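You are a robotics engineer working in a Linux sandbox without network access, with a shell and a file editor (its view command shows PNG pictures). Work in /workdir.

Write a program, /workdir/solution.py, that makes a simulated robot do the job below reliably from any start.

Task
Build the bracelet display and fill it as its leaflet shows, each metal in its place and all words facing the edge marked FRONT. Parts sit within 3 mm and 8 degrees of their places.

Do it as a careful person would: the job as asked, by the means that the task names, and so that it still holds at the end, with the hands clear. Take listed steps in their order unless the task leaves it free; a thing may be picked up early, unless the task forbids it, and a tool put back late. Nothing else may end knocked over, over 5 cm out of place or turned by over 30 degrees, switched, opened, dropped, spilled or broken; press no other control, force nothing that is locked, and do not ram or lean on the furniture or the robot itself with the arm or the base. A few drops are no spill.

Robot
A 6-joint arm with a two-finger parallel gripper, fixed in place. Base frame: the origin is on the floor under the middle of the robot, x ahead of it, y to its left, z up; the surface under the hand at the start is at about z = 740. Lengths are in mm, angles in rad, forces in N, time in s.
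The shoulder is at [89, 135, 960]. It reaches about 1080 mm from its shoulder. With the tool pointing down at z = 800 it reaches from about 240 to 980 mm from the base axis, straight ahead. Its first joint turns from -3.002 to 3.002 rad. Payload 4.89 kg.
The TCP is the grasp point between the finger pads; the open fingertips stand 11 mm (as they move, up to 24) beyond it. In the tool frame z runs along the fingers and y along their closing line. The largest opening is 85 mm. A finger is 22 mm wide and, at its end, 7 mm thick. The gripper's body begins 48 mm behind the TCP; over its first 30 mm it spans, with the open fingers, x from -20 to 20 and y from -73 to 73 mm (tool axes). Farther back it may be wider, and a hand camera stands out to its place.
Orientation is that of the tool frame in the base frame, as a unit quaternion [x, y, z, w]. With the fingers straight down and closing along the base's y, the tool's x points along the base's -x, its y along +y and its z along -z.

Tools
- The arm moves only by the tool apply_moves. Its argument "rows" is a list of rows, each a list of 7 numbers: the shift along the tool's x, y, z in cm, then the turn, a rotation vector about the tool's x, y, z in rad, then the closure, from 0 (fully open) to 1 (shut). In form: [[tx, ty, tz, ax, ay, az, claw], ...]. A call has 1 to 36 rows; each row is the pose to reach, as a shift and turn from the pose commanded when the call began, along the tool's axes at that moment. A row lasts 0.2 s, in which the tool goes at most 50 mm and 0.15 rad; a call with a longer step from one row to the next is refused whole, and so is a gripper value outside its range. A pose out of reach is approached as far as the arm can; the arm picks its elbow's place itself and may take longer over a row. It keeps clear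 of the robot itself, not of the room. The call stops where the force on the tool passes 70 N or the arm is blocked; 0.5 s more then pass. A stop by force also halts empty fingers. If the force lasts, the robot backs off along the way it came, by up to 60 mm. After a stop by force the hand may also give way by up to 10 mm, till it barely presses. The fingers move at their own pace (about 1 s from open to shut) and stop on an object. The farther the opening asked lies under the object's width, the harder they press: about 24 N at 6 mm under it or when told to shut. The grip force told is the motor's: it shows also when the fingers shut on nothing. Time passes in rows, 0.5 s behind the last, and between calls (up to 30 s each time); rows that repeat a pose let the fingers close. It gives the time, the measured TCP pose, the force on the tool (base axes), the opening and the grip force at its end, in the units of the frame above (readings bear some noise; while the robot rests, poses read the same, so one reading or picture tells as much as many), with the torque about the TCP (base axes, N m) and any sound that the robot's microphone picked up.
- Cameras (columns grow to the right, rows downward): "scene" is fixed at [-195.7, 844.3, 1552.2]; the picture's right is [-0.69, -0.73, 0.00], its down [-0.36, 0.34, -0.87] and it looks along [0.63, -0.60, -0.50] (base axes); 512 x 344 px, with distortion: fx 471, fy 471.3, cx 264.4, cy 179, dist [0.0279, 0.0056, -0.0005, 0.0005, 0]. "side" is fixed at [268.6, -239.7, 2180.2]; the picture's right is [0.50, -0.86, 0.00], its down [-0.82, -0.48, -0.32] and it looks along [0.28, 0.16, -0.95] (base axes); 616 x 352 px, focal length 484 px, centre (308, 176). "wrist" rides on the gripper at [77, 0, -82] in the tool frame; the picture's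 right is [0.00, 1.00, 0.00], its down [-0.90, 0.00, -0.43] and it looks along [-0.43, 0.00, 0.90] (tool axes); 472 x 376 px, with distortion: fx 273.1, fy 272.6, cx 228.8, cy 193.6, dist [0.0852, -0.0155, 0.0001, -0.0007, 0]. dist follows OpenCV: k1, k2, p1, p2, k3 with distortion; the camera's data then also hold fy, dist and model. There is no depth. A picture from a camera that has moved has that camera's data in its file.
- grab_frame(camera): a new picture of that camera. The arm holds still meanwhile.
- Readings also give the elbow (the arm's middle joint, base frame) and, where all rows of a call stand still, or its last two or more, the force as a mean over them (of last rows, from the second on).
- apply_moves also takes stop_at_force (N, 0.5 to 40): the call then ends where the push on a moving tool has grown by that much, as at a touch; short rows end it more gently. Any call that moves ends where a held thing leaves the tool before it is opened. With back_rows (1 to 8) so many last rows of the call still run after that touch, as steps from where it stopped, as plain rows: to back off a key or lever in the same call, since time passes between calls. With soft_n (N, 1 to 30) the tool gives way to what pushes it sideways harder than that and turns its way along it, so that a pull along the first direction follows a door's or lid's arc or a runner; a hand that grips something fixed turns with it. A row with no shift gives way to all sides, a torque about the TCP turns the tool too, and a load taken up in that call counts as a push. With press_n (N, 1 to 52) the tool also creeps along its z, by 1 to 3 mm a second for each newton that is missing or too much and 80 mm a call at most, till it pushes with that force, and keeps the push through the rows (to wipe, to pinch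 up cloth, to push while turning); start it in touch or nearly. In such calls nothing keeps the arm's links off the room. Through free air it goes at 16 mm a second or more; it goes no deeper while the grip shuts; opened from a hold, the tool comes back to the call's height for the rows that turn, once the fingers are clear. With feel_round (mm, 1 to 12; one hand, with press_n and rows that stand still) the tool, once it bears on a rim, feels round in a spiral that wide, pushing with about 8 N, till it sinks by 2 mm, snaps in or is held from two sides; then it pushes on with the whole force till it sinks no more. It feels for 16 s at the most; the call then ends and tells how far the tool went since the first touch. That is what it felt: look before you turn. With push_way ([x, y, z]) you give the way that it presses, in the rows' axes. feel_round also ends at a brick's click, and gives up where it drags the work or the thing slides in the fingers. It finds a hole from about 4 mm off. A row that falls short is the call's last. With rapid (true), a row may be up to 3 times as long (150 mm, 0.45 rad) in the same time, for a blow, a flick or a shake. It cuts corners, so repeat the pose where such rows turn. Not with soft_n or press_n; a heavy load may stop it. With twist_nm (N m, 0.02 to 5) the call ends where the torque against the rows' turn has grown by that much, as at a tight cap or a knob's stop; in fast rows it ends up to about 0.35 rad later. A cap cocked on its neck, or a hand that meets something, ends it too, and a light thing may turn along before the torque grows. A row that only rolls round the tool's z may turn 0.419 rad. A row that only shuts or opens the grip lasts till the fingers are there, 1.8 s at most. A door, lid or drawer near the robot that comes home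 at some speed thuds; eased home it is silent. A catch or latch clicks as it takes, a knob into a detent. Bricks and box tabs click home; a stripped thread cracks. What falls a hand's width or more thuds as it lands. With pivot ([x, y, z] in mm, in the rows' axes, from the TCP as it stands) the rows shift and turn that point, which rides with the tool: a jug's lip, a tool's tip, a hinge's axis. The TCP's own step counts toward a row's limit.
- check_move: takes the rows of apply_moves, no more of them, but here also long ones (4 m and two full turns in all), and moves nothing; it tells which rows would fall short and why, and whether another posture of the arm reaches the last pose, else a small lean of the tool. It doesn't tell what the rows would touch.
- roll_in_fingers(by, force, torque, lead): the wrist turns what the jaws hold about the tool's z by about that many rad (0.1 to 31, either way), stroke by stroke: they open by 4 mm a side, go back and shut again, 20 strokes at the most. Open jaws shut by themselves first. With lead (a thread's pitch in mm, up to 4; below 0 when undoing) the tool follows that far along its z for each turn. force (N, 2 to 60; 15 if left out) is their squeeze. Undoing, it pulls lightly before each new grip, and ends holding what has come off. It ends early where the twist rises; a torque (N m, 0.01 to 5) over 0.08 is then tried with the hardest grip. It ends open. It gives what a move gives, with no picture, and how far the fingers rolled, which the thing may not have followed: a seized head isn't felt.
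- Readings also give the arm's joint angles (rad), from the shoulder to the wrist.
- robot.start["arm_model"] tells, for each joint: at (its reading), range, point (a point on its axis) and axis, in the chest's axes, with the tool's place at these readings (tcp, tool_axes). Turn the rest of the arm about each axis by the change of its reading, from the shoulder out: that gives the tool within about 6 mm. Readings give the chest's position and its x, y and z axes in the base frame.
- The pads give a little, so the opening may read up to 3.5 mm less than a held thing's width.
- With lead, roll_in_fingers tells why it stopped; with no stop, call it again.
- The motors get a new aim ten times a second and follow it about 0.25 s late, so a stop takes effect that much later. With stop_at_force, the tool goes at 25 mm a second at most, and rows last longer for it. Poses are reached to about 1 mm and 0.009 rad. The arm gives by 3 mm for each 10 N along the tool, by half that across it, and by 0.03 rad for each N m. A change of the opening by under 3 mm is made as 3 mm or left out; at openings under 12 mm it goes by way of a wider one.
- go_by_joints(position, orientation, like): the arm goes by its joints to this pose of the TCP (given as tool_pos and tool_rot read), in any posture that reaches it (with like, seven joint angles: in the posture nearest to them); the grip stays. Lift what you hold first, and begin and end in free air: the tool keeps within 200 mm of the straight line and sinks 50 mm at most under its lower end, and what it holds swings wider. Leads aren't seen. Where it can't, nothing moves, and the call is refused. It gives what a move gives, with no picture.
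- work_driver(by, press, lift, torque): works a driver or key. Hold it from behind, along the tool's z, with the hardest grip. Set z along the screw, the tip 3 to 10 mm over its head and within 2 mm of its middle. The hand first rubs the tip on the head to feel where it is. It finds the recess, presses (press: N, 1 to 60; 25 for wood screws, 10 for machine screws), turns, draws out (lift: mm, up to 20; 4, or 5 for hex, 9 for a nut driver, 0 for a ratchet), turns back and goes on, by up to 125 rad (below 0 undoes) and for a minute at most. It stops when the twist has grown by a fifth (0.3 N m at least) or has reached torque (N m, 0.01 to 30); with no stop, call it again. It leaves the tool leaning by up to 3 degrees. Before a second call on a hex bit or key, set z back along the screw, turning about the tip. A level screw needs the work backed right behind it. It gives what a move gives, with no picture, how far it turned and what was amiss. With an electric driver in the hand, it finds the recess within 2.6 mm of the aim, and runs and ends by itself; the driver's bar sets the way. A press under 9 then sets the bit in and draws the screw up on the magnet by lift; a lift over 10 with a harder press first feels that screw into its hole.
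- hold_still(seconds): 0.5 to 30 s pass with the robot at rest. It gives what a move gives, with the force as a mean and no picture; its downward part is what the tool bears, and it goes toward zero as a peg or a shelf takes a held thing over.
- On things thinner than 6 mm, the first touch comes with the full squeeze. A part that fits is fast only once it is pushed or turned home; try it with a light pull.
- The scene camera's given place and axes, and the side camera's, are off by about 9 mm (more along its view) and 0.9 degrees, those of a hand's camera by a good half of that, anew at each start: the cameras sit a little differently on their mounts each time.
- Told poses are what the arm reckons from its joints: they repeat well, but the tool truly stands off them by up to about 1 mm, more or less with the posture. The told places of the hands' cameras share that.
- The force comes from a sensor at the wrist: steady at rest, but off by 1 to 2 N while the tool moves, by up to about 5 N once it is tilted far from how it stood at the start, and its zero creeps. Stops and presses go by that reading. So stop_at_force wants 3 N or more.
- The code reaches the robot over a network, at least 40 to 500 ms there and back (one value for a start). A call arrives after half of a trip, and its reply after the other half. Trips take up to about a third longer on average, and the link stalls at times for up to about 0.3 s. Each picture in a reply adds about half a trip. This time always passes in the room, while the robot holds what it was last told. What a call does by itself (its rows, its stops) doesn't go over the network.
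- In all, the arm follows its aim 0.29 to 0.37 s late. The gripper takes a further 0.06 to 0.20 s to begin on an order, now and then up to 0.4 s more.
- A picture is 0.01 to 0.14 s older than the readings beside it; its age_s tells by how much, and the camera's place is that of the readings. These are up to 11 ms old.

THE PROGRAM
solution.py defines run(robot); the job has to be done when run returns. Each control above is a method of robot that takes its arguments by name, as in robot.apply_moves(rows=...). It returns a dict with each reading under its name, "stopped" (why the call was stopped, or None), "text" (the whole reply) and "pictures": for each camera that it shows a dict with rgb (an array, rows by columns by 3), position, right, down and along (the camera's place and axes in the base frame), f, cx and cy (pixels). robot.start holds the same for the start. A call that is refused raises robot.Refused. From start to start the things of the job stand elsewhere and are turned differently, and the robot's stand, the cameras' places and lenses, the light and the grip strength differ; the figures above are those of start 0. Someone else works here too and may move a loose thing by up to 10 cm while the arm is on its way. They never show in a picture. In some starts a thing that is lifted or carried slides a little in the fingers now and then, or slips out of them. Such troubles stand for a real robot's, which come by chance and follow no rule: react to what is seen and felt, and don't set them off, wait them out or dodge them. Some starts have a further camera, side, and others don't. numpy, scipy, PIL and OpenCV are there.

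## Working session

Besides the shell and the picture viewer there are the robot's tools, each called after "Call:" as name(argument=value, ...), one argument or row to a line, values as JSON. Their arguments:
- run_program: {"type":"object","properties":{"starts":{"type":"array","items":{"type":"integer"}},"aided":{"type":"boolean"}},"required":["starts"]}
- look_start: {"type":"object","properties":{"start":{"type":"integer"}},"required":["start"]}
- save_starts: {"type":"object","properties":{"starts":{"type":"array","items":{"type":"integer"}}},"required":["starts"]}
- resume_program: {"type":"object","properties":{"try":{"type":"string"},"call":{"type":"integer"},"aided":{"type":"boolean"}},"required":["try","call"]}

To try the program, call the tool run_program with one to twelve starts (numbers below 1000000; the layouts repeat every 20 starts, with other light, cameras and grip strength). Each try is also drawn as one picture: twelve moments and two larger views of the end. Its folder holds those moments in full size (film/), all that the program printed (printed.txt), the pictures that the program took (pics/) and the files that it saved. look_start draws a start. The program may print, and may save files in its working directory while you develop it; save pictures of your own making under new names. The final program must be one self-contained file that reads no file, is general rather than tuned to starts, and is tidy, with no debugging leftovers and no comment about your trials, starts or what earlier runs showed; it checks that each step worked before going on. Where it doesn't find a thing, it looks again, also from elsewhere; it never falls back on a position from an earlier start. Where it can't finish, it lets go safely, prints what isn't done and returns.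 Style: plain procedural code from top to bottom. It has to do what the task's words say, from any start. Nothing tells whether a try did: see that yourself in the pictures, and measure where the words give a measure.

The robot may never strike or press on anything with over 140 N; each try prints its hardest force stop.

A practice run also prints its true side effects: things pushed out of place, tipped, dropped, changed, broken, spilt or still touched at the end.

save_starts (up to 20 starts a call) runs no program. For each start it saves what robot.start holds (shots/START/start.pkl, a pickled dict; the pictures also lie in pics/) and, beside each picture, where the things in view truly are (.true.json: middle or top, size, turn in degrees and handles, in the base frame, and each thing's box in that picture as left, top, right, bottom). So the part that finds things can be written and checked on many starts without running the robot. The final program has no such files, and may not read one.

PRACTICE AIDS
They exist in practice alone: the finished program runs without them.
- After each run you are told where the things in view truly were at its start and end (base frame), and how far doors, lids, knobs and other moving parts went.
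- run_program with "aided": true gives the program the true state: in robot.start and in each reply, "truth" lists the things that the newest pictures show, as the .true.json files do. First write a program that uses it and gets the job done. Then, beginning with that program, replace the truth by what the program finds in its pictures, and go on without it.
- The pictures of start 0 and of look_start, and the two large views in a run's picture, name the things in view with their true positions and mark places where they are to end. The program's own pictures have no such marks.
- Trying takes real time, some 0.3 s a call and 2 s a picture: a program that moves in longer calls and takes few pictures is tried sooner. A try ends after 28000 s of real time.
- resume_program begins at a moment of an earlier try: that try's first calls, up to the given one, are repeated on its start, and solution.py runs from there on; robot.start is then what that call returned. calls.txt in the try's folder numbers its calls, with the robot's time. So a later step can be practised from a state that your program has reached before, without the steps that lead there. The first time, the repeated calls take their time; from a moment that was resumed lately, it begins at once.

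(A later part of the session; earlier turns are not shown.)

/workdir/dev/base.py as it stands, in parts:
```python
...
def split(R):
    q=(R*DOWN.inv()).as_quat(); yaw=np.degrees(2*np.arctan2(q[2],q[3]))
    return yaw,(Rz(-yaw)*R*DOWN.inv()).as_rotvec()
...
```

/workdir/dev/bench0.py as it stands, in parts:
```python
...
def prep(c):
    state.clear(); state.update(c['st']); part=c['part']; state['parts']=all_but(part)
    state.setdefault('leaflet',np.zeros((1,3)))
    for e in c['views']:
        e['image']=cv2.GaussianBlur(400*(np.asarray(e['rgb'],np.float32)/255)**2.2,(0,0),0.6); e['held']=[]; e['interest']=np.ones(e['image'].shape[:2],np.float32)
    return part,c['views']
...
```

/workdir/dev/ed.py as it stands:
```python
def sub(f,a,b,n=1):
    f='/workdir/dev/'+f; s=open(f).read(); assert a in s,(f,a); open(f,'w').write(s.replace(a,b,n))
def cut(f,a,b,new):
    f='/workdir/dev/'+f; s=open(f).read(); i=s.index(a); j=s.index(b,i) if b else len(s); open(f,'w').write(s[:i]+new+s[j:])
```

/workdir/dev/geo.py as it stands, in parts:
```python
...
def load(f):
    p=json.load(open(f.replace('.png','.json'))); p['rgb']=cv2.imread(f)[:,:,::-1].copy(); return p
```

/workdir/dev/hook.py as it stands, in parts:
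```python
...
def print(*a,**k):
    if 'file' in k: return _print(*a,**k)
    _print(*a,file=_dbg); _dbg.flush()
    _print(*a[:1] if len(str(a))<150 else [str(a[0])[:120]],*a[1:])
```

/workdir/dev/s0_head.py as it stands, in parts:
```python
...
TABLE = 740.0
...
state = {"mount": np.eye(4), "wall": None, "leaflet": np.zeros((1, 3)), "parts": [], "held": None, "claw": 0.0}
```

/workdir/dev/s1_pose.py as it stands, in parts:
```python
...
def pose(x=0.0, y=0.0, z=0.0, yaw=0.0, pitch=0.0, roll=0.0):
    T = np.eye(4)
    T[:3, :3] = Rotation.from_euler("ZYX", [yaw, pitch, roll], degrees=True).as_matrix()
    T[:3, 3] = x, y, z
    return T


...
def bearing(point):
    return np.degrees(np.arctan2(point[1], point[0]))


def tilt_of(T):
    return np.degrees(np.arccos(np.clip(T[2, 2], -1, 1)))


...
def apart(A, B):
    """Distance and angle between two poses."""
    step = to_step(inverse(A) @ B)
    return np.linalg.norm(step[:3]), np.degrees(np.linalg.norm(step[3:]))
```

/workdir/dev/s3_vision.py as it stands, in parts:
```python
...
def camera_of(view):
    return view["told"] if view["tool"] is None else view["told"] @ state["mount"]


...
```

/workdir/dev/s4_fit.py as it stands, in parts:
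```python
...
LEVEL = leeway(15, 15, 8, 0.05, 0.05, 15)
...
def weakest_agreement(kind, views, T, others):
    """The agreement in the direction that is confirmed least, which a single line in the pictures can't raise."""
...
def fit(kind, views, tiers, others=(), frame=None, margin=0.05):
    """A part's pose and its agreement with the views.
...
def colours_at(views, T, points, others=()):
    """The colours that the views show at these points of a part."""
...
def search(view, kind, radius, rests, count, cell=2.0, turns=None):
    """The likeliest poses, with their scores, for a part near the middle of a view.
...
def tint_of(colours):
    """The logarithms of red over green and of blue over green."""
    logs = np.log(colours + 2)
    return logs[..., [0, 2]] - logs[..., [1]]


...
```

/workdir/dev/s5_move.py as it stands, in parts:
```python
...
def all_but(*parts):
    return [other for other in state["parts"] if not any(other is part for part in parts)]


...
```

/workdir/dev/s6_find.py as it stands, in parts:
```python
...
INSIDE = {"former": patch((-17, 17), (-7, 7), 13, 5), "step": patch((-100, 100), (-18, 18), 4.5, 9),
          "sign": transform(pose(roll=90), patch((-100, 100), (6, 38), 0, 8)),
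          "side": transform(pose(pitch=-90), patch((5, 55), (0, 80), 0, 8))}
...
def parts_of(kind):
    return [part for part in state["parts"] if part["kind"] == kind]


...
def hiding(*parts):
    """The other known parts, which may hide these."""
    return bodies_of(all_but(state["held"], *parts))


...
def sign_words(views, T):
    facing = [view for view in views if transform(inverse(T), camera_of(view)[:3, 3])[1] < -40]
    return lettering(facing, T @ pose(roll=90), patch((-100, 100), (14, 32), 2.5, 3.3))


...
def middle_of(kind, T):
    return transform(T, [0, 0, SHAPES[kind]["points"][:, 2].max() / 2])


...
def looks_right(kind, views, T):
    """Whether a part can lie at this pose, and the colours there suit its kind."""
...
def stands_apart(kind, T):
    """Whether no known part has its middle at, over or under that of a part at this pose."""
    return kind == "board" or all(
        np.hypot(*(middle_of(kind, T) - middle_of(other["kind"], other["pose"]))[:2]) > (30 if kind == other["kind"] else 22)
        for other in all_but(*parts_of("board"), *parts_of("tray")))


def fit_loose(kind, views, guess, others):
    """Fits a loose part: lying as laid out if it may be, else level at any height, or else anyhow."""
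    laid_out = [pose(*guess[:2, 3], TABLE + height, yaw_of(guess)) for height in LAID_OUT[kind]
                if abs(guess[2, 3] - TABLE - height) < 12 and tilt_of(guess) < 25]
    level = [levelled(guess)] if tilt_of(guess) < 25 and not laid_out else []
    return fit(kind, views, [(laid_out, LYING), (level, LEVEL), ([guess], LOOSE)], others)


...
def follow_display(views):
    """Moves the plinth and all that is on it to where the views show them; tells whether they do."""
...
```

```bash
cd /workdir/dev; N=26 python3 rep.py '025*' | cut -c1-170; sed -n '/== sign/,$p' /workdir/runs/025_start25/dbg.txt | grep -v metals | head -30; grep "found s" /workdir/runs/025_start25/dbg.txt
```

```text
025_start25 Not done: sign cpu 349 | max mm 1.4 deg 1.3 | retries {'lower': 2, 'sign': 2}
     44 right side: down 0 0 True slide -0.0 d 0.7 -0.2 11.1 | -0.1 0.0 0.0
     45 right side: down 0 0 True slide -0.0 d 0.6 0.5 11.0 | -0.1 0.2 0.1
     48 right side: down 0 0 True slide -0.0 d 0.2 -0.6 11.5 | -0.1 -0.1 0.1
025_start26 The display is built and filled. cpu 153 | max mm 1.5 deg 2.6 | retries {}
     26 right side: down 0 0 True slide -0.0 d -0.1 0.3 10.7 | 0.1 -0.2 -0.3
     124 right f upper: hold 0.54 39.6 0.0 0.1 -3.1 | 1.0 0.0 -0.1
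     125 right f upper: hold 0.52 39.6 -0.0 0.1 -3.0 | 1.0 -0.0 0.2
025_start29 Not done: right former of the lower step cpu 562 | max mm 1.4 deg 1.2 | retries {'lower': 2, 'right f lower': 12}
     26 right side: down 0 0 True slide -0.0 d -0.4 0.2 12.0 | -0.0 0.6 -0.2
     27 right side: down 0 0 True slide -0.0 d 0.6 -0.1 10.9 | -0.0 -0.0 -0.4
     49 lower: STOP travel<carry<carry<lower stopped in row 9: the held thing left the tool; the commanded pose is
      lower: The step slipped out of the fingers.
     53 lower: hunt wide 0.56 283.9 540.9 748.5 | 132.8 -0.1 -19.7
     57 lower: hunt 0.57 284.1 540.8 748.9 | 132.8 -0.1 -20.0
     92 left f lower: down 0 0 True slide 0.0 d -0.0 0.6 5.9 | -0.0 -0.1 0.1
     113 right f lower: STOP travel<carry<carry<lower stopped in row 11: the held thing left the tool; the commanded pose is
      right f lower: The former slipped out of the fingers.
     117 right f lower: hunt wide 0.81 764.6 302.0 769.9 | 128.9 0.9 -179.2
     121 right f lower: hunt 0.83 764.7 302.1 769.7 | -51.1 -0.5 179.3
     144 right f lower: hold 0.35 54.8 1.8 0.1 -2.2 | 1.0 -2.4 -0.1
     157 right f lower: down 0 0 True slide 0.0 d 0.2 -0.3 10.4 | -0.0 -0.0 0.2
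     158 right f lower: down 0 0 True slide 0.0 d 0.7 -0.0 10.9 | 0.0 -0.0 -0.5
     161 right f lower: down 0 0 True slide -0.0 d 0.7 0.0 10.6 | 0.0 0.1 0.0
     162 right f lower: down 1.2 0 True slide 0.0 d 1.6 -0.4 10.8 | 0.0 0.1 -0.1
     163 right f lower: down -1.2 0 True slide -0.0 d -0.7 -0.3 10.9 | 0.0 0.1 0.0
     164 right f lower: down 0 1.1 True slide 0.0 d 0.4 1.2 10.7 | -0.0 -0.1 -0.2
     165 right f lower: down 0 -1.1 True slide 0.0 d 0.6 -1.6 10.8 | -0.1 0.1 0.1
     166 right f lower: down 2.4 0 True slide 0.0 d 2.0 -0.4 10.7 | -0.2 0.1 -0.0
     167 right f lower: down -2.4 0 True slide 0.0 d -3.0 -0.5 10.7 | -0.1 0.1 -0.1
     168 right f lower: down 0 2.2 True slide 0.0 d 0.9 2.0 10.8 | 0.3 0.2 -0.1
     169 right f lower: down 0 -2.2 True slide 0.0 d 0.3 -2.7 10.9 | -0.1 -0.1 0.2
     170 right f lower: down 0 0 True slide -0.0 d 0.5 -0.8 10.7 | 0.2 0.1 -0.2
     172 right f lower: down 0 0 True slide 0.0 d 0.3 -0.3 3.6 | 0.2 -0.2 -0.3
     173 right f lower: down 1.2 0 True slide 0.0 d 1.0 -0.7 3.3 | 0.0 -0.1 0.5
025_start30 Not done: right former of the upper step cpu 765 | max mm 1.4 deg 1.7 | retries {'lower': 3, 'right f upper': 12}
     45 lower: STOP travel<carry<carry<lower stopped in row 7: the held thing left the tool; the commanded pose is
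      lower: The step slipped out of the fingers.
     49 lower: hunt wide 0.59 139.9 542.4 740.1 | 155.5 0.2 1.1
     53 lower: hunt 0.59 140.0 542.4 740.0 | 155.5 0.2 0.7
     65 lower: hunt wide 0.59 60.8 557.0 739.8 | 155.8 0.1 1.1
     69 lower: hunt 0.59 60.8 557.2 739.9 | 155.8 0.1 -1.0
     125 right f lower: hold 0.49 39.6 0.1 0.0 -2.3 | 0.6 0.0 -0.0
     126 right f lower: hold 0.46 39.6 0.1 0.0 -2.3 | 0.3 0.0 -0.2
     136 left f upper: hold 0.57 40.0 0.9 0.2 -2.7 | 1.1 3.8 -0.2
     137 left f upper: hold 0.50 40.0 0.9 0.2 -2.8 | 1.3 3.2 -0.3
     157 right f upper: STOP travel<carry<carry<lower stopped in row 31: the held thing left the tool; the commanded pose is
      right f upper: The former slipped out of the fingers.
     161 right f upper: hunt wide 0.84 630.8 180.1 769.4 | 35.1 -1.6 179.7
     165 right f upper: hunt 0.79 630.9 180.3 769.5 | 35.1 0.3 179.4
     198 right f upper: hold 0.43 39.6 0.2 0.1 0.2 | -1.0 7.0 0.6
     201 right f upper: down 0 0 True slide -0.0 d 2.0 -0.4 13.4 | 0.2 -0.2 0.2
     202 right f upper: down 0 0 True slide -0.0 d 1.4 -0.3 13.7 | 0.2 0.2 -0.1
     205 right f upper: down 0 0 True slide -0.0 d 1.8 0.1 13.2 | 0.1 0.2 -0.1
     206 right f upper: down 1.2 0 True slide 0.0 d 2.6 -0.7 13.0 | -0.2 0.1 0.2
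     207 right f upper: down -1.2 0 True slide 0.0 d 0.5 0.2 13.1 | 0.3 0.0 -0.1
     208 right f upper: down 0 1.1 True slide 0.0 d 2.0 1.0 13.2 | 0.0 0.3 0.1
     209 right f upper: down 0 -1.1 True slide 0.0 d 1.2 -1.5 13.2 | -0.0 -0.3 0.1
     210 right f upper: down 2.4 0 True slide 0.0 d 4.0 0.2 13.0 | -0.1 0.3 0.3
     211 right f upper: down -2.4 0 True slide -0.0 d -0.1 -0.3 13.2 | 0.0 0.0 0.1
     212 right f upper: down 0 2.2 True slide 0.0 d 2.0 2.2 13.2 | 0.0 0.2 -0.5
     213 right f upper: down 0 -2.2 True slide 0.0 d 1.4 -3.1 13.2 | 0.0 0.0 0.2
025_start31 The display is built and filled. cpu 157 | max mm 1.6 deg 3.1 | retries {'aluminium cuff left f lower': 2}
     26 right side: down 0 0 True slide 0.0 d 0.4 0.4 10.9 | -0.0 -0.3 -0.4
     36 left side: hold 0.36 10.1 -0.0 0.3 -0.6 | -0.1 25.7 0.0
     37 left side: hold 0.40 10.1 0.9 -0.3 -1.0 | -0.0 6.9 0.0
     132 aluminium cuff left f lower: missed: opening 56.2 for 58.0, None d 0.1 0.3 -0.1 | -0.4 0.2 0.2
     142 aluminium cuff left f lower: hold 0.71 56.9 3.0 0.3 0.1 | -2.4 0.0 0.5
     197 copper cuff left f upper: hold 0.19 57.6 -0.0 0.0 -0.0 | 0.0 -0.0 0.9
     198 copper cuff left f upper: hold 0.18 57.6 -0.0 -0.1 -0.0 | -0.2 0.0 0.3
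     199 copper cuff left f upper: hold 0.18 57.6 -0.0 -0.1 -0.0 | -0.6 0.0 0.7
     200 copper cuff left f upper: down 0 0 True slide -0.0 d -0.2 -0.5 24.9 | 0.1 0.5 -0.3
     201 copper cuff left f upper: hold 0.24 57.2 4.1 -0.1 0.4 | -1.2 0.0 0.7
     201 copper cuff left f upper: down 0 0 True slide -0.4 d -0.5 -1.2 24.7 | 0.1 -0.1 -0.0
     204 copper cuff left f upper: hold 0.28 57.2 0.5 0.0 0.4 | 1.3 -12.8 0.2
     204 copper cuff left f upper: down 0 0 True slide 0.4 d -2.9 -0.6 16.0 | 0.1 -0.2 -0.2
025_start32 The display is built and filled. cpu 166 | max mm 1.7 deg 1.9 | retries {'brass cuff right f upper': 2}
     55 upper: hold 0.40 54.0 -0.1 -0.2 -3.9 | 0.0 2.0 -0.0
     208 sign: down 0 0 True slide 0.0 d -0.0 -0.6 11.2 | 0.0 0.0 0.1
[232] == sign 396.2 580.2 741.6 | -132.6 0.4 1.2
[233] snap 1054
[237]   display 0.72 d -0.2 0.3 0.3 | -0.0 -0.0 0.0
[241]   display 0.65 d 0.0 -0.0 -0.3 | 0.0 0.0 0.0
[245]   display 0.68 d 0.1 0.2 -0.1 | 0.0 -0.0 -0.0
[249]   display 0.71 d -0.2 -0.1 0.0 | 0.1 0.0 0.0
[253]   display 0.69 d -0.2 0.2 0.1 | -0.1 -0.0 -0.0
[253]   refit cuff 0.68 d -0.1 0.0 -0.1 | 0.3 0.0 0.0
[253]   final copper cuff on the left former of the upper step True d -0.5 0.0 -0.0 | 0.7 -0.0 0.0
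[253]   refit cuff 0.67 d 0.5 -0.1 -0.9 | 0.6 -1.2 -0.2
[253]   final copper cuff on the right former of the lower step True d 0.8 0.7 0.2 | 1.2 -0.8 -0.0
[253]   refit cuff 0.66 d -0.0 -0.0 -0.0 | -0.2 -0.0 0.0
[253]   final brass cuff on the right former of the upper step True d 0.1 0.2 0.1 | 1.1 -0.0 0.0
[253]   refit cuff 0.57 d -0.1 -0.1 0.1 | 0.2 -0.0 0.0
[253]   final brass cuff on the middle former of the lower step True d 0.5 0.8 0.3 | 0.4 -0.0 0.0
[253]   refit cuff 0.70 d -0.0 0.1 -0.0 | -0.3 -0.0 0.0
[253]   final aluminium cuff on the middle former of the upper step True d -0.0 -0.0 0.1 | 0.9 -0.0 0.1
[253]   refit cuff 0.67 d -0.1 -0.1 -0.1 | 0.9 0.0 0.0
[253]   final aluminium cuff on the left former of the lower step True d 0.1 -0.2 0.0 | 0.8 -0.0 0.0
[253] snap 1119
[259]   refit board 0.82 d -0.4 -0.3 -0.3 | 0.0 -0.1 0.2
[262] snap 1143
[268]   refit board 0.76 d 0.2 0.5 0.2 | -0.1 0.1 -0.2
[271] found sign 0.47 378.0 587.4 747.5 | 34.1 0.2 -0.3
[271] snap 1167
[271] == sign 378.0 587.4 747.5 | -145.9 -0.2 0.3
[273]   display 0.71 d 0.1 -0.5 -0.1 | 0.0 0.0 -0.0
[275]   refit sign 0.16 d 0.3 -1.1 4.4 | 0.0 0.2 -0.3
[279]   refit sign 0.15 d -1.2 -1.7 4.5 | -0.6 0.2 -0.3
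[279] snap 1194
[18] found side 0.57 372.3 776.0 763.9 | 44.9 -0.0 0.0
[18] found side 0.51 402.0 805.4 763.9 | 45.1 -0.0 0.0
[18] found step 0.57 236.8 639.6 757.9 | 135.0 -0.0 -0.0
[18] found step 0.57 293.3 696.1 758.0 | 135.0 -0.0 -0.0
[69] found step 0.59 196.7 621.5 757.9 | 125.8 0.0 -0.0
[69] found step 0.57 261.4 668.3 757.9 | 126.0 0.0 -0.0
[232] found sign 0.48 396.2 580.2 741.6 | 47.4 -0.4 -1.2
[271] found sign 0.47 378.0 587.4 747.5 | 34.1 0.2 -0.3
```

```bash
cd /workdir/dev; export OMP_NUM_THREADS=1 OPENBLAS_NUM_THREADS=1; cat > t_sign.py <<'E'
from t_hunt import *
import warnings; warnings.simplefilter('ignore')
for run in sorted(glob.glob('/workdir/runs/02[05]*')):
    L=sum((pickle.load(open(f,'rb')) for f in [run+'/log00.pkl']),[])
    k=int([l for l in open(run+'/dbg.txt') if 'found side' in l][0][1:].split(']')[0])
    for e in L[k-2:k+1]:
        e['image']=cv2.GaussianBlur(400*(np.asarray(e['rgb'],np.float32)/255)**2.2,(0,0),0.6); e['held']=[]; e['interest']=np.ones(e['image'].shape[:2],np.float32)
    V=L[k-2:k+1]; state.update(L[k+1]['state']); state['parts']=all_but(*parts_of('sign'))
    sd=min(parts_of('side'),key=lambda p:np.hypot(*p['pose'][:2,3]))['pose']; g=sd@pose(yaw=-90)@pose(0,-47,-12)
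    T,s=fit_loose('sign',V,g,hiding()); c=np.median(colours_at(V,T,INSIDE['sign'],hiding()),axis=0)
    f=np.median([p['colour'] for p in parts_of('former')],axis=0); st=parts_of('step')[0]['colour']
    rk=[[j for j,(sc,X) in enumerate(search(v,'sign',1.1*(camera_of(v)[2,3]-TABLE),[pose(z=12)],8)) if apart(X,T)[0]<10] for v in V]
    print(run[14:],'%.2f'%s,c,'ratio %.2f'%(c[0]/state['plinth_red']),'former %.2f'%(f[0]/state['plinth_red']),'step %.2f'%(st[0]/state['plinth_red']),looks_right('sign',V,T),stands_apart('sign',T),rk)
E
python3 t_sign.py; python3 ov.py 025_start25 16:19,17:19,18:19,230:233,231:233,232:233 1.1 3
```

```text
020_start21 0.75 [13.27 14.09  9.46] ratio 0.20 former 0.15 step 0.83 True True [[0], [0], []]
020_start22 0.84 [7.63 9.58 7.34] ratio 0.13 former 0.12 step 0.60 True True [[0], [0], []]
020_start23 0.69 [13.01 13.53  8.8 ] ratio 0.17 former 0.11 step 1.03 True True [[0], [0], []]
020_start24 0.65 [12.37 14.22 10.49] ratio 0.13 former 0.11 step 0.75 True True [[0], [0], [3]]
020_start27 0.63 [ 7.23 10.52 10.51] ratio 0.15 former 0.09 step 0.78 True True [[3], [0], [1]]
020_start28 0.67 [13.57 16.05 12.8 ] ratio 0.27 former 0.12 step 1.10 True True [[0], [0], [1]]
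025_start25 0.71 [38.77 47.19 32.17] ratio 0.54 former 0.10 step 1.20 False True [[0], [3], [5]]
025_start26 0.79 [15.03 16.28 12.28] ratio 0.30 former 0.10 step 0.70 True True [[2], [0], [1]]
025_start29 0.62 [25.35 32.2  27.29] ratio 0.28 former 0.11 step 0.88 True True [[3], [1], []]
025_start30 0.64 [11.89 11.89  8.68] ratio 0.23 former 0.10 step 0.98 True True [[3], [0], [2]]
025_start31 0.73 [7.65 9.59 7.34] ratio 0.16 former 0.12 step 0.52 True True [[1], [6], [4]]
025_start32 0.81 [22.48 23.55 18.81] ratio 0.22 former 0.12 step 0.78 True True [[0], [0], []]
```

View /workdir/pics/a.png

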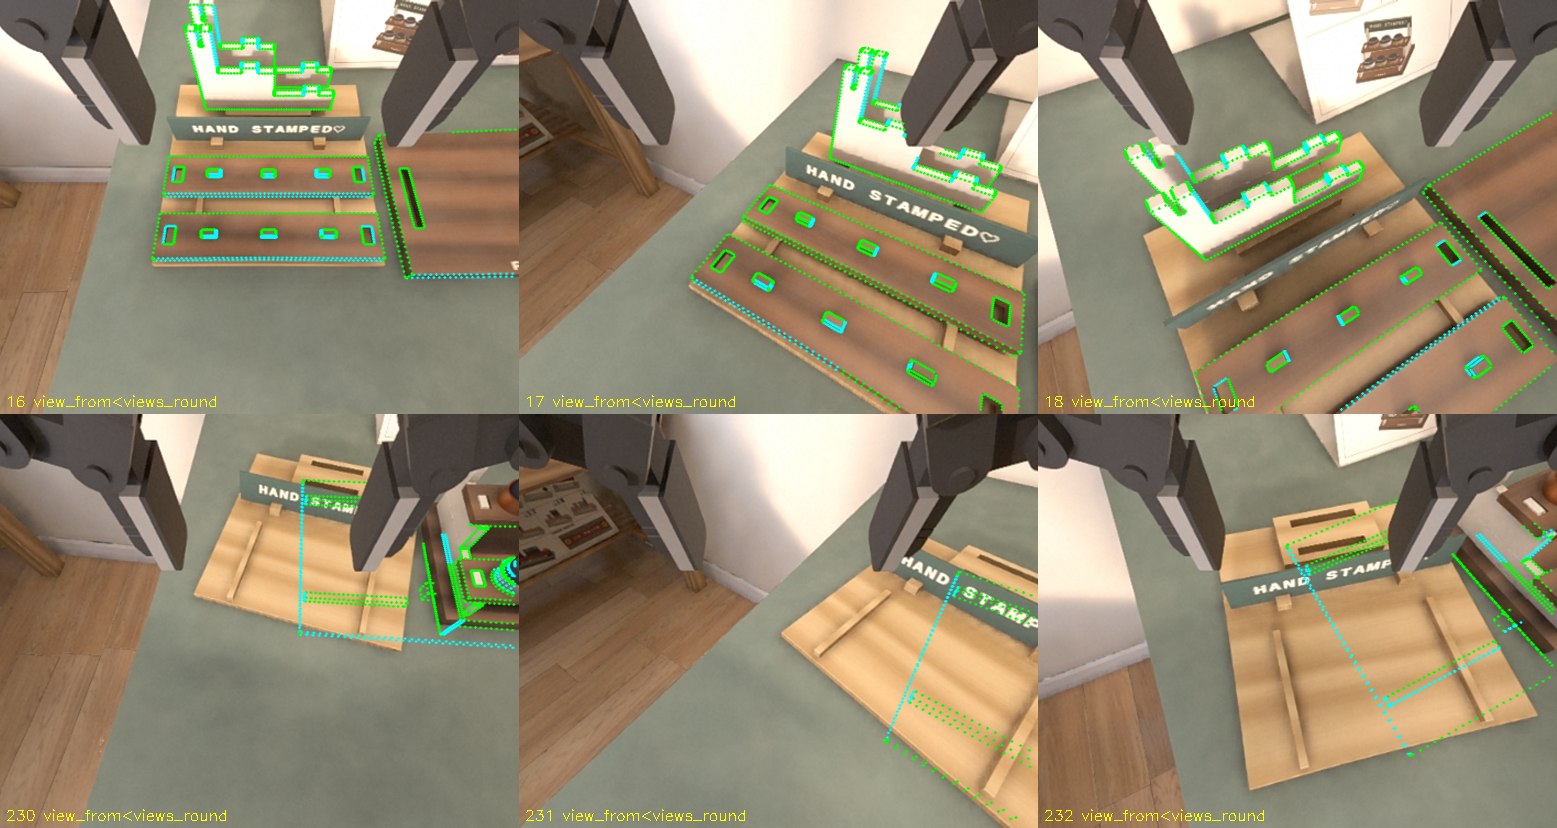

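```bash
cd /workdir/dev; export OMP_NUM_THREADS=1 OPENBLAS_NUM_THREADS=1; python3 mk_cases.py 2>&1 | tail -8; python3 - <<'E'
from ed import *
sub('t_sign.py',"looks_right('sign',V,T),stands_apart('sign',T),rk)","'words %.2f %.2f'%(sign_words(V,T),sign_words(V,T@pose(yaw=180))),tint_of(c),tint_of(st),state['table_tint'],[(round(float(fit_loose('sign',V,X,hiding())[1]),2),round(float(max(sign_words(V,X),sign_words(V,X@pose(yaw=180)))),2)) for sc,X in search(V[0],'sign',380,[pose(z=12)],4)])")
E
python3 t_sign.py | cut -c1-11,36-220; cat > t_fw.py <<'E'
from bench0 import *
for i,c in enumerate(C):
    if c['part']['kind']!='former' or c['next'] is None or 20<tilt_of(c['next'])<160: continue
    part,V=prep(c); V=V[:4]; follow_display(V); m=middle_of('former',c['next']); yaw=bearing(c['next'][:3,0])
    o=[]
    for roll in (0,180):
        gs=[pose(*m[:2],m[2]+dz,yaw,0,roll)@pose(z=-13) for dz in (-4,0,4)]
        T,s=fit('former',V,[(gs,LEVEL)],hiding()); o.append('%.2f w%.2f z%.1f'%(s,weakest_agreement('former',V,T,hiding()),middle_of('former',T)[2]-13-TABLE))
    print(i,c['run'],[t[1] for t in c['truth'].values()],'up',o[0],'| down',o[1])
E
python3 t_fw.py
```

```text
020_start21] ratio 0.20 former 0.15 step 0.83 words 0.94 0.00 [-0.05 -0.34] [ 0.9  -0.73] [ 0.1  -0.45] [(0.75, 0.96), (0.28, 0.66), (0.3, 0.34), (0.18, 0.45)]
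020_start22atio 0.13 former 0.12 step 0.60 words 0.83 0.08 [-0.18 -0.21] [ 0.69 -0.56] [-0.05 -0.35] [(0.84, 0.87), (0.22, 0.38), (0.22, 0.37), (0.57, 0.81)]
020_start23] ratio 0.17 former 0.11 step 1.03 words 0.89 0.00 [-0.03 -0.36] [ 0.94 -0.76] [ 0.11 -0.45] [(0.69, 0.91), (0.23, 0.58), (0.39, 0.35), (0.27, 1.0)]
020_start24] ratio 0.13 former 0.11 step 0.75 words 0.84 0.00 [-0.12 -0.26] [ 0.8  -0.61] [ 0.02 -0.34] [(0.65, 0.87), (0.42, 0.3), (0.13, 0.0), (0.11, 0.7)]
020_start27] ratio 0.15 former 0.09 step 0.78 words 0.75 0.00 [-0.3 -0. ] [ 0.7  -0.59] [-0.08 -0.28] [(0.42, 0.3), (0.27, 0.56), (0.31, 0.33), (0.63, 0.74)]
020_start28] ratio 0.27 former 0.12 step 1.10 words 0.88 0.00 [-0.15 -0.2 ] [ 0.74 -0.58] [-0.07 -0.29] [(0.67, 0.9), (0.22, 0.5), (0.2, 0.38), (0.36, 0.35)]
025_start25] ratio 0.54 former 0.10 step 1.20 words 0.83 0.00 [-0.19 -0.36] [ 0.81 -0.71] [-0.01 -0.4 ] [(0.71, 0.8), (0.09, 0.09), (0.41, 0.34), (0.29, 0.67)]
025_start26] ratio 0.30 former 0.10 step 0.70 words 0.89 0.00 [-0.07 -0.25] [ 0.74 -0.6 ] [-0.   -0.37] [(0.15, 0.4), (0.18, 0.32), (0.79, 0.85), (0.4, 0.0)]
025_start29] ratio 0.28 former 0.11 step 0.88 words 0.84 0.00 [-0.22 -0.16] [ 0.75 -0.67] [-0.06 -0.37] [(0.1, 0.11), (0.2, 0.12), (0.27, 0.49), (0.62, 0.84)]
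025_start30] ratio 0.23 former 0.10 step 0.98 words 0.76 0.00 [-0.   -0.26] [ 0.88 -0.61] [ 0.08 -0.33] [(0.11, 0.09), (0.24, 0.54), (0.34, 0.42), (0.64, 0.77)]
025_start31atio 0.16 former 0.12 step 0.52 words 0.82 0.00 [-0.18 -0.22] [ 0.74 -0.62] [ 0.05 -0.48] [(0.26, 0.0), (0.73, 0.81), (0.55, 0.0), (0.2, 0.47)]
025_start32] ratio 0.22 former 0.12 step 0.78 words 0.93 0.00 [-0.04 -0.21] [ 0.86 -0.62] [ 0.   -0.31] [(0.81, 0.93), (0.15, 0.45), (0.26, 0.45), (0.51, 0.0)]
15 020_start23 [] up 0.85 w0.81 z7.5 | down 0.84 w0.82 z3.3
18 020_start28 [] up 0.85 w0.84 z-0.0 | down 0.83 w0.83 z-4.2
20 021_start0 [0] up 0.84 w0.83 z-0.1 | down 0.88 w0.86 z-4.3
21 021_start0 [0] up 0.83 w0.82 z-0.2 | down 0.86 w0.85 z-4.5
22 021_start0 [0] up 0.82 w0.80 z-0.3 | down 0.86 w0.84 z-4.5
26 021_start3 [0] up 0.79 w0.74 z-0.9 | down 0.79 w0.76 z-4.8
27 021_start3 [180] up 0.67 w0.66 z4.2 | down 0.73 w0.68 z0.1
28 021_start3 [180] up 0.70 w0.45 z2.8 | down 0.71 w0.43 z0.6
29 021_start3 [0] up 0.69 w0.34 z17.9 | down 0.71 w0.35 z13.8
30 021_start3 [0, 180] up 0.84 w0.82 z-0.1 | down 0.77 w0.73 z-3.1
33 021_start5 [180] up 0.68 w0.60 z4.6 | down 0.72 w0.69 z0.2
35 021_start5 [0] up 0.81 w0.74 z0.1 | down 0.85 w0.72 z-4.2
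37 021_start6 [180] up 0.74 w0.73 z4.3 | down 0.85 w0.85 z0.4
38 021_start6 [180] up 0.64 w0.55 z3.9 | down 0.80 w0.75 z0.5
39 021_start6 [180] up 0.71 w0.67 z3.7 | down 0.87 w0.83 z0.5
46 023_start9 [0, 0] up 0.85 w0.83 z0.1 | down 0.85 w0.83 z-4.0
```

```bash
cd /workdir/dev; ls; cat build.sh; cat mk.py; wc -l s?_*.py
```

```text
base.py
bench0.pkl
bench0.py
bench1.py
bench2.py
build.sh
cal.pkl
cases.pkl
dbg.py
e1.py
e10.py
e11.py
e2.py
e3.py
e4.py
e5.py
e6.py
e7.py
e8.py
e9.py
ed.py
extra.py
geo.py
hook.py
id2.py
id3.pkl
id3.py
id4.py
ident.py
mk.py
mk_cases.py
mont.py
old
ov.py
rep.py
s0_head.py
s1_pose.py
s2_shape.py
s3_vision.py
s4_fit.py
s5_move.py
s6_find.py
s7_handle.py
t_47.py
t_cal.py
t_cal2.py
t_cal3.py
t_cal4.py
t_cuffs.py
t_env.py
t_find.py
t_fing.py
t_fw.py
t_g.py
t_h2.py
t_h3.py
t_hold.py
t_hunt.py
t_lay.py
t_leaf.py
t_leaf2.py
t_map.py
t_metal.py
t_mos.py
t_peg.py
t_pl.py
t_plinth.py
t_rank.py
t_sh.py
t_shade.py
t_show.py
t_sign.py
t_stock.py
t_tray.py
t_tw.py
t_v.py
t_w2.py
t_wall.py
t_way.py
tune.py
x_exp1.py
x_surv.py
x_survey.py
zoom.py
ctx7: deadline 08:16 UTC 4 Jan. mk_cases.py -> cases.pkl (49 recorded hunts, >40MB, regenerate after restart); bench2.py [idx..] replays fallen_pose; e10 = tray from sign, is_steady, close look
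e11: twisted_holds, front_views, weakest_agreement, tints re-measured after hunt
#!/bin/bash
# usage: build.sh [extra files]; without any, the show(...) lines are stripped
cd /workdir/dev
cat s0_head.py s1_pose.py s2_shape.py s3_vision.py s4_fit.py s5_move.py s6_find.py s7_handle.py "$@" > ../solution.py
[ $# = 0 ] && sed -i '/^ *show(/d' ../solution.py
python3 -m py_compile ../solution.py && rm -rf ../__pycache__ && wc -l ../solution.py
# mk.py [DROPS-literal] [run call]... : dev build with forced drops and/or resume snapshots (chosen by nearest hand pose)
import sys,pickle,glob,subprocess
a=sys.argv[1:]; s=''
if a and a[0].startswith('{'): s+=f'DROPS={a.pop(0)}\n'
if a: s+="RESUME=["+",".join(f"({c},{pickle.load(open(glob.glob('/workdir/runs/'+r)[0]+'/snaps.pkl','rb'))[int(c)]!r})" for r,c in zip(a[::2],a[1::2]))+"]\n"
open('/workdir/dev/extra.py','w').write(s); subprocess.run(['/workdir/dev/build.sh','hook.py','extra.py'])
   25 s0_head.py
   60 s1_pose.py
  159 s2_shape.py
  145 s3_vision.py
  220 s4_fit.py
  258 s5_move.py
  393 s6_find.py
  533 s7_handle.py
 1793 total
```

```bash
cd /workdir/dev; cat s0_*.py s1_*.py s2_*.py
```

```text
"""Builds the bracelet display and fills it as its leaflet shows.

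The parts are found by fitting their known shapes to the edges in the wrist camera's pictures.
Lengths are in mm and angles in degrees unless a name says otherwise; poses are 4 x 4 matrices.
The display's frame is the plinth's: x to the right as seen from FRONT, y to the back, z up.
"""
from collections import Counter
from itertools import product

import cv2
import numpy as np
from scipy.optimize import least_squares, linear_sum_assignment
from scipy.spatial.distance import cdist
from scipy.spatial.transform import Rotation

TABLE = 740.0
BOARD_HEIGHT = 8.0
PLINTH_HEIGHT = 18.0
STEP_THICKNESS = 9.0
SIDE_X = 113.0
PEG_X = (-68.0, 0.0, 68.0)

# What is known of the robot and of the things on the table.
state = {"mount": np.eye(4), "wall": None, "leaflet": np.zeros((1, 3)), "parts": [], "held": None, "claw": 0.0}


# ---------------------------------------------------------------- poses

def pose(x=0.0, y=0.0, z=0.0, yaw=0.0, pitch=0.0, roll=0.0):
    T = np.eye(4)
    T[:3, :3] = Rotation.from_euler("ZYX", [yaw, pitch, roll], degrees=True).as_matrix()
    T[:3, 3] = x, y, z
    return T


def from_step(step):
    """The pose for a shift (mm) followed by a rotation vector (rad)."""
    T = np.eye(4)
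    T[:3, :3] = Rotation.from_rotvec(step[3:]).as_matrix()
    T[:3, 3] = step[:3]
    return T


def to_step(T):
    return np.r_[T[:3, 3], Rotation.from_matrix(T[:3, :3]).as_rotvec()]


def inverse(T):
    return np.linalg.inv(T)


def transform(T, points):
    return np.asarray(points, float) @ T[:3, :3].T + T[:3, 3]


def shifted(T, x=0.0, y=0.0, z=0.0):
    """T, moved along the base's axes."""
    return pose(x, y, z) @ T


def yaw_of(T):
    return np.degrees(np.arctan2(T[1, 0] - T[0, 1], T[0, 0] + T[1, 1]))


def bearing(point):
    return np.degrees(np.arctan2(point[1], point[0]))


def tilt_of(T):
    return np.degrees(np.arccos(np.clip(T[2, 2], -1, 1)))


def levelled(T):
    return pose(*T[:3, 3], yaw_of(T))


def wrap(angle):
    return (angle + 180) % 360 - 180


def apart(A, B):
    """Distance and angle between two poses."""
    step = to_step(inverse(A) @ B)
    return np.linalg.norm(step[:3]), np.degrees(np.linalg.norm(step[3:]))


# ---------------------------------------------------------------- shapes
# A shape holds points on a part's edges, boxes that fill the part, and points to keep clear of.
# An edge point is a row of: place, direction, the two faces' normals, the two faces' extents.

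def edge(start, end, normal_a, normal_b, across_a, across_b, spacing):
    start, end = np.array(start, float), np.array(end, float)
    length = np.linalg.norm(end - start)
    count = max(2, int(length / spacing + 0.47))
    margin = min(1.5 / length, 0.3)
    places = start + np.linspace(margin, 1 - margin, count)[:, None] * (end - start)
    rest = np.r_[(end - start) / length, normal_a, normal_b, across_a, across_b]
    return np.c_[places, np.tile(rest, (count, 1))]


def box_edges(low, high, spacing):
    corners, axes, rows = np.array([low, high], float), np.eye(3), []
    size = corners[1] - corners[0]
    for along, a, b in ((0, 1, 2), (1, 0, 2), (2, 0, 1)):
        for i in (0, 1):
            for j in (0, 1):
                start = axes[along] * corners[0] + axes[a] * corners[i] + axes[b] * corners[j]
                normal_a, normal_b = axes[a] * (2 * i - 1), axes[b] * (2 * j - 1)
                rows.append(edge(start, start + axes[along] * size, normal_a, normal_b,
                                 -normal_b * size[b], -normal_a * size[a], spacing))
    return np.vstack(rows)


def hole_edges(x, y, z, half_x, half_y, depth, spacing):
    """The rim of a rectangular hole in a top face."""
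    centre, rows = np.array([x, y, z], float), []
    for out, along in (([half_x, 0, 0], [0, half_y, 0]), ([0, half_y, 0], [half_x, 0, 0])):
        for side in (np.array(out, float), -np.array(out, float)):
            normal = -side / np.linalg.norm(side)
            rows.append(edge(centre + side - along, centre + side + along, [0, 0, 1], normal,
                             -20 * normal, [0, 0, -depth], spacing))
    return np.vstack(rows)


def oval_edges(a, b, z, angles, faces):
    """Points on an oval. `faces` holds two normals and two extents as (outward, upward) pairs."""
    c, s, zero = np.cos(np.radians(angles)), np.sin(np.radians(angles)), np.zeros(len(angles))
    out = np.c_[b * c, a * s, zero] / np.hypot(b * c, a * s)[:, None]
    vectors = [out * outward + [0, 0, upward] for outward, upward in faces]
    return np.hstack([np.c_[a * c, b * s, zero + z], np.cross([0, 0, 1], out)] + vectors)


def patch(x_range, y_range, z, spacing):
    """A level grid of points."""
    x, y = np.meshgrid(*(np.linspace(low, high, int((high - low) / spacing) + 2) for low, high in (x_range, y_range)))
    return np.c_[x.ravel(), y.ravel(), np.full(x.size, z)]


def corners_of(boxes):
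    return np.vstack([boxes[:, [i, j, k], [0, 1, 2]] for i in (0, 1) for j in (0, 1) for k in (0, 1)])


def make_shape(edges, boxes, tops=(), crease=1.0):
    """`tops` are points on wide faces; `crease` tells how well an edge shows where both its faces are in sight."""
    edges, boxes = np.vstack(edges), np.array(boxes, float).reshape(-1, 2, 3)
    points = np.vstack([edges[::2, :3], corners_of(boxes), *tops])
    return {"edges": edges, "boxes": boxes, "points": points, "crease": crease}


def plate_edges(outline, half, spacing):
    """The edges of a plate across x whose outline, as (y, z) pairs, runs anticlockwise."""
    corners = np.array([[0, y, z] for y, z in outline], float)
    ways = np.roll(corners, -1, 0) - corners
    normals = np.cross(ways, [1, 0, 0]) / np.linalg.norm(ways, axis=1)[:, None]
    across, rows = np.array([half, 0, 0]), []
    for i, corner in enumerate(corners):
        for side in (across, -across):
            rows.append(edge(corner + side, corner + side + ways[i], side / half, normals[i],
                             -12 * normals[i], -2 * side, spacing))
        rows.append(edge(corner - across, corner + across, normals[i - 1], normals[i],
                         -ways[i - 1], ways[i], spacing / 4))
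    return np.vstack(rows)


def plinth_shape():
    body = [-134.8, -94.8, 0], [134.8, 94.8, 17.8]
    slots = [hole_edges(x, 0, 17.8, 5.8, 40.9, 13, 3.0) for x in (-SIDE_X, SIDE_X)]
    return make_shape([box_edges(*body, 6.0), *slots], [body], [patch((-135, 135), (-95, 95), PLINTH_HEIGHT, 8)])


def board_shape():
    return make_shape([box_edges([-135, -140, 0], [135, 140, 7.3], 8.0)], [],
                      [patch((-135, 135), (-140, 140), BOARD_HEIGHT, 8)])


def tray_shape():
    """A board with two rails for the steps, two holders for the sign and a block for the sides."""
    blocks = [([-60, 69, 8], [60, 140, 24])]
    for way in (1, -1):
        blocks += [([86 * way - 4, -135, 8], [86 * way + 4, -4, 18]), ([70 * way - 8, 20, 8], [70 * way + 8, 50, 25])]
    board, tops = board_shape(), [patch(*np.transpose([low, high])[:2], high[2], 8) for low, high in blocks]
    return make_shape([board["edges"], *(box_edges(*block, 6.0) for block in blocks)], [], [board["points"], *tops])


def side_shape():
    """Its origin is in the middle of the shoulder that rests on the plinth; its forked post is towards +y."""
    def tab(y, z):
        return [(y + 10, z), (y + 10, z + 7.2), (y + 9.5, z + 7.7), (y - 9.5, z + 7.7), (y - 10, z + 7.2), (y - 10, z)]
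    outline = [(-87.5, 0), (87.5, 0), (87.5, 115), (76.8, 115), (76.8, 97), (72.2, 97), (72.2, 115), (61.5, 115),
               (61.5, 62.2), *tab(22.5, 62.2), (-8.35, 62.2), (-8.35, 25.9), *tab(-57.5, 25.9), (-87.5, 25.9)]
    blocks = [(-87.5, 87.5, 25.9), (-8.35, 87.5, 62.2), (61.5, 87.5, 97), (61.5, 72.2, 115), (76.8, 87.5, 115),
              (-67.5, -47.5, 33.1), (12.5, 32.5, 69.4)]
    boxes = [([-4.96, front, 0], [4.96, back, height]) for front, back, height in blocks]
    return make_shape([plate_edges(outline, 4.96, 3.5)], [*boxes, ([-5, -40, -13], [5, 40, 0])])


def pegs_shape():
    pegs = [([x - 8.1, -3.65, STEP_THICKNESS], [x + 8.1, 3.65, 16]) for x in PEG_X]
    return make_shape([box_edges(*peg, 1.5) for peg in pegs], pegs)


def step_shape():
    plank, pegs = ([-127.9, -26.95, 0], [127.9, 26.95, STEP_THICKNESS]), pegs_shape()
    holes = [hole_edges(x, 0, STEP_THICKNESS, 5.95, 10.75, 9, 2.0) for x in (-SIDE_X, SIDE_X)]
    return make_shape([box_edges(*plank, 5.0), *holes, pegs["edges"]], [plank, *pegs["boxes"]],
                      [patch((-120, 120), (-19, 19), STEP_THICKNESS, 8)])


def sign_shape():
    """Its words are on the face towards -y."""
    body = [-127.9, -1.92, 0], [127.9, 1.92, 44.2]
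    return make_shape([box_edges(*body, 3.0)], [body])


def former_shape():
    angles, bevel = np.arange(0, 360, 4.0), (0.87, 0.49)
    rims = [oval_edges(27.4, 20.1, 0.3, angles, [(1, 0), (0, -1), (0, 22), (-20, 0)]),
            oval_edges(27.4, 20.1, 21.3, angles, [(1, 0), bevel, (0, -22), (-10, 18)]),
            oval_edges(24.75, 17.45, 26, angles, [(0, 1), bevel, (-20, 0), (10, -18)])]
    for place, along, out in oval_edges(27.4, 20.1, 0, angles[::3], [(1, 0)]).reshape(-1, 3, 3):
        rims.append(edge(place, place + [0, 0, 21.3], out + 0.12 * along, out - 0.12 * along, -20 * out, -20 * out, 4.0))
    boxes = [([-x, -y, 0], [x, y, 24]) for x, y in ((25.5, 6), (19, 14), (9, 18.5))]
    return make_shape(rims, boxes, [patch((-16, 16), (-9, 9), 26, 10)], crease=0.08)


def cuff_shape():
    """Its gap is towards +y, its words are towards -y."""
    angles, rims = np.linspace(125, 415, 60), []
    for a, b, outward in ((30.7, 23.2, 1), (28.83, 21.33, -1)):
        rims.append(oval_edges(a, b, 15, angles, [(0, 1), (outward, 0), (-20 * outward, 0), (0, -15)]))
        rims.append(oval_edges(a, b, 0, angles[::2], [(0, -1), (outward, 0), (-20 * outward, 0), (0, 15)]))
    for angle, way in ((123, 1), (57, -1)):
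        place, along, out = oval_edges(29.77, 22.27, 15, np.array([angle]), [(1, 0)]).reshape(3, 3)
        along = way * along
        rims.append(edge(place - out, place + out, [0, 0, 1], -along, 20 * along, [0, 0, -15], 0.7))
        for side in (out, -out):
            rims.append(edge(place + side, place + side - [0, 0, 15], side, -along, 20 * along, -2 * side, 2.5))
    return make_shape(rims, [])


SHAPES = {"plinth": plinth_shape(), "board": board_shape(), "tray": tray_shape(), "side": side_shape(),
          "pegs": pegs_shape(), "step": step_shape(), "sign": sign_shape(), "former": former_shape(),
          "cuff": cuff_shape()}
```

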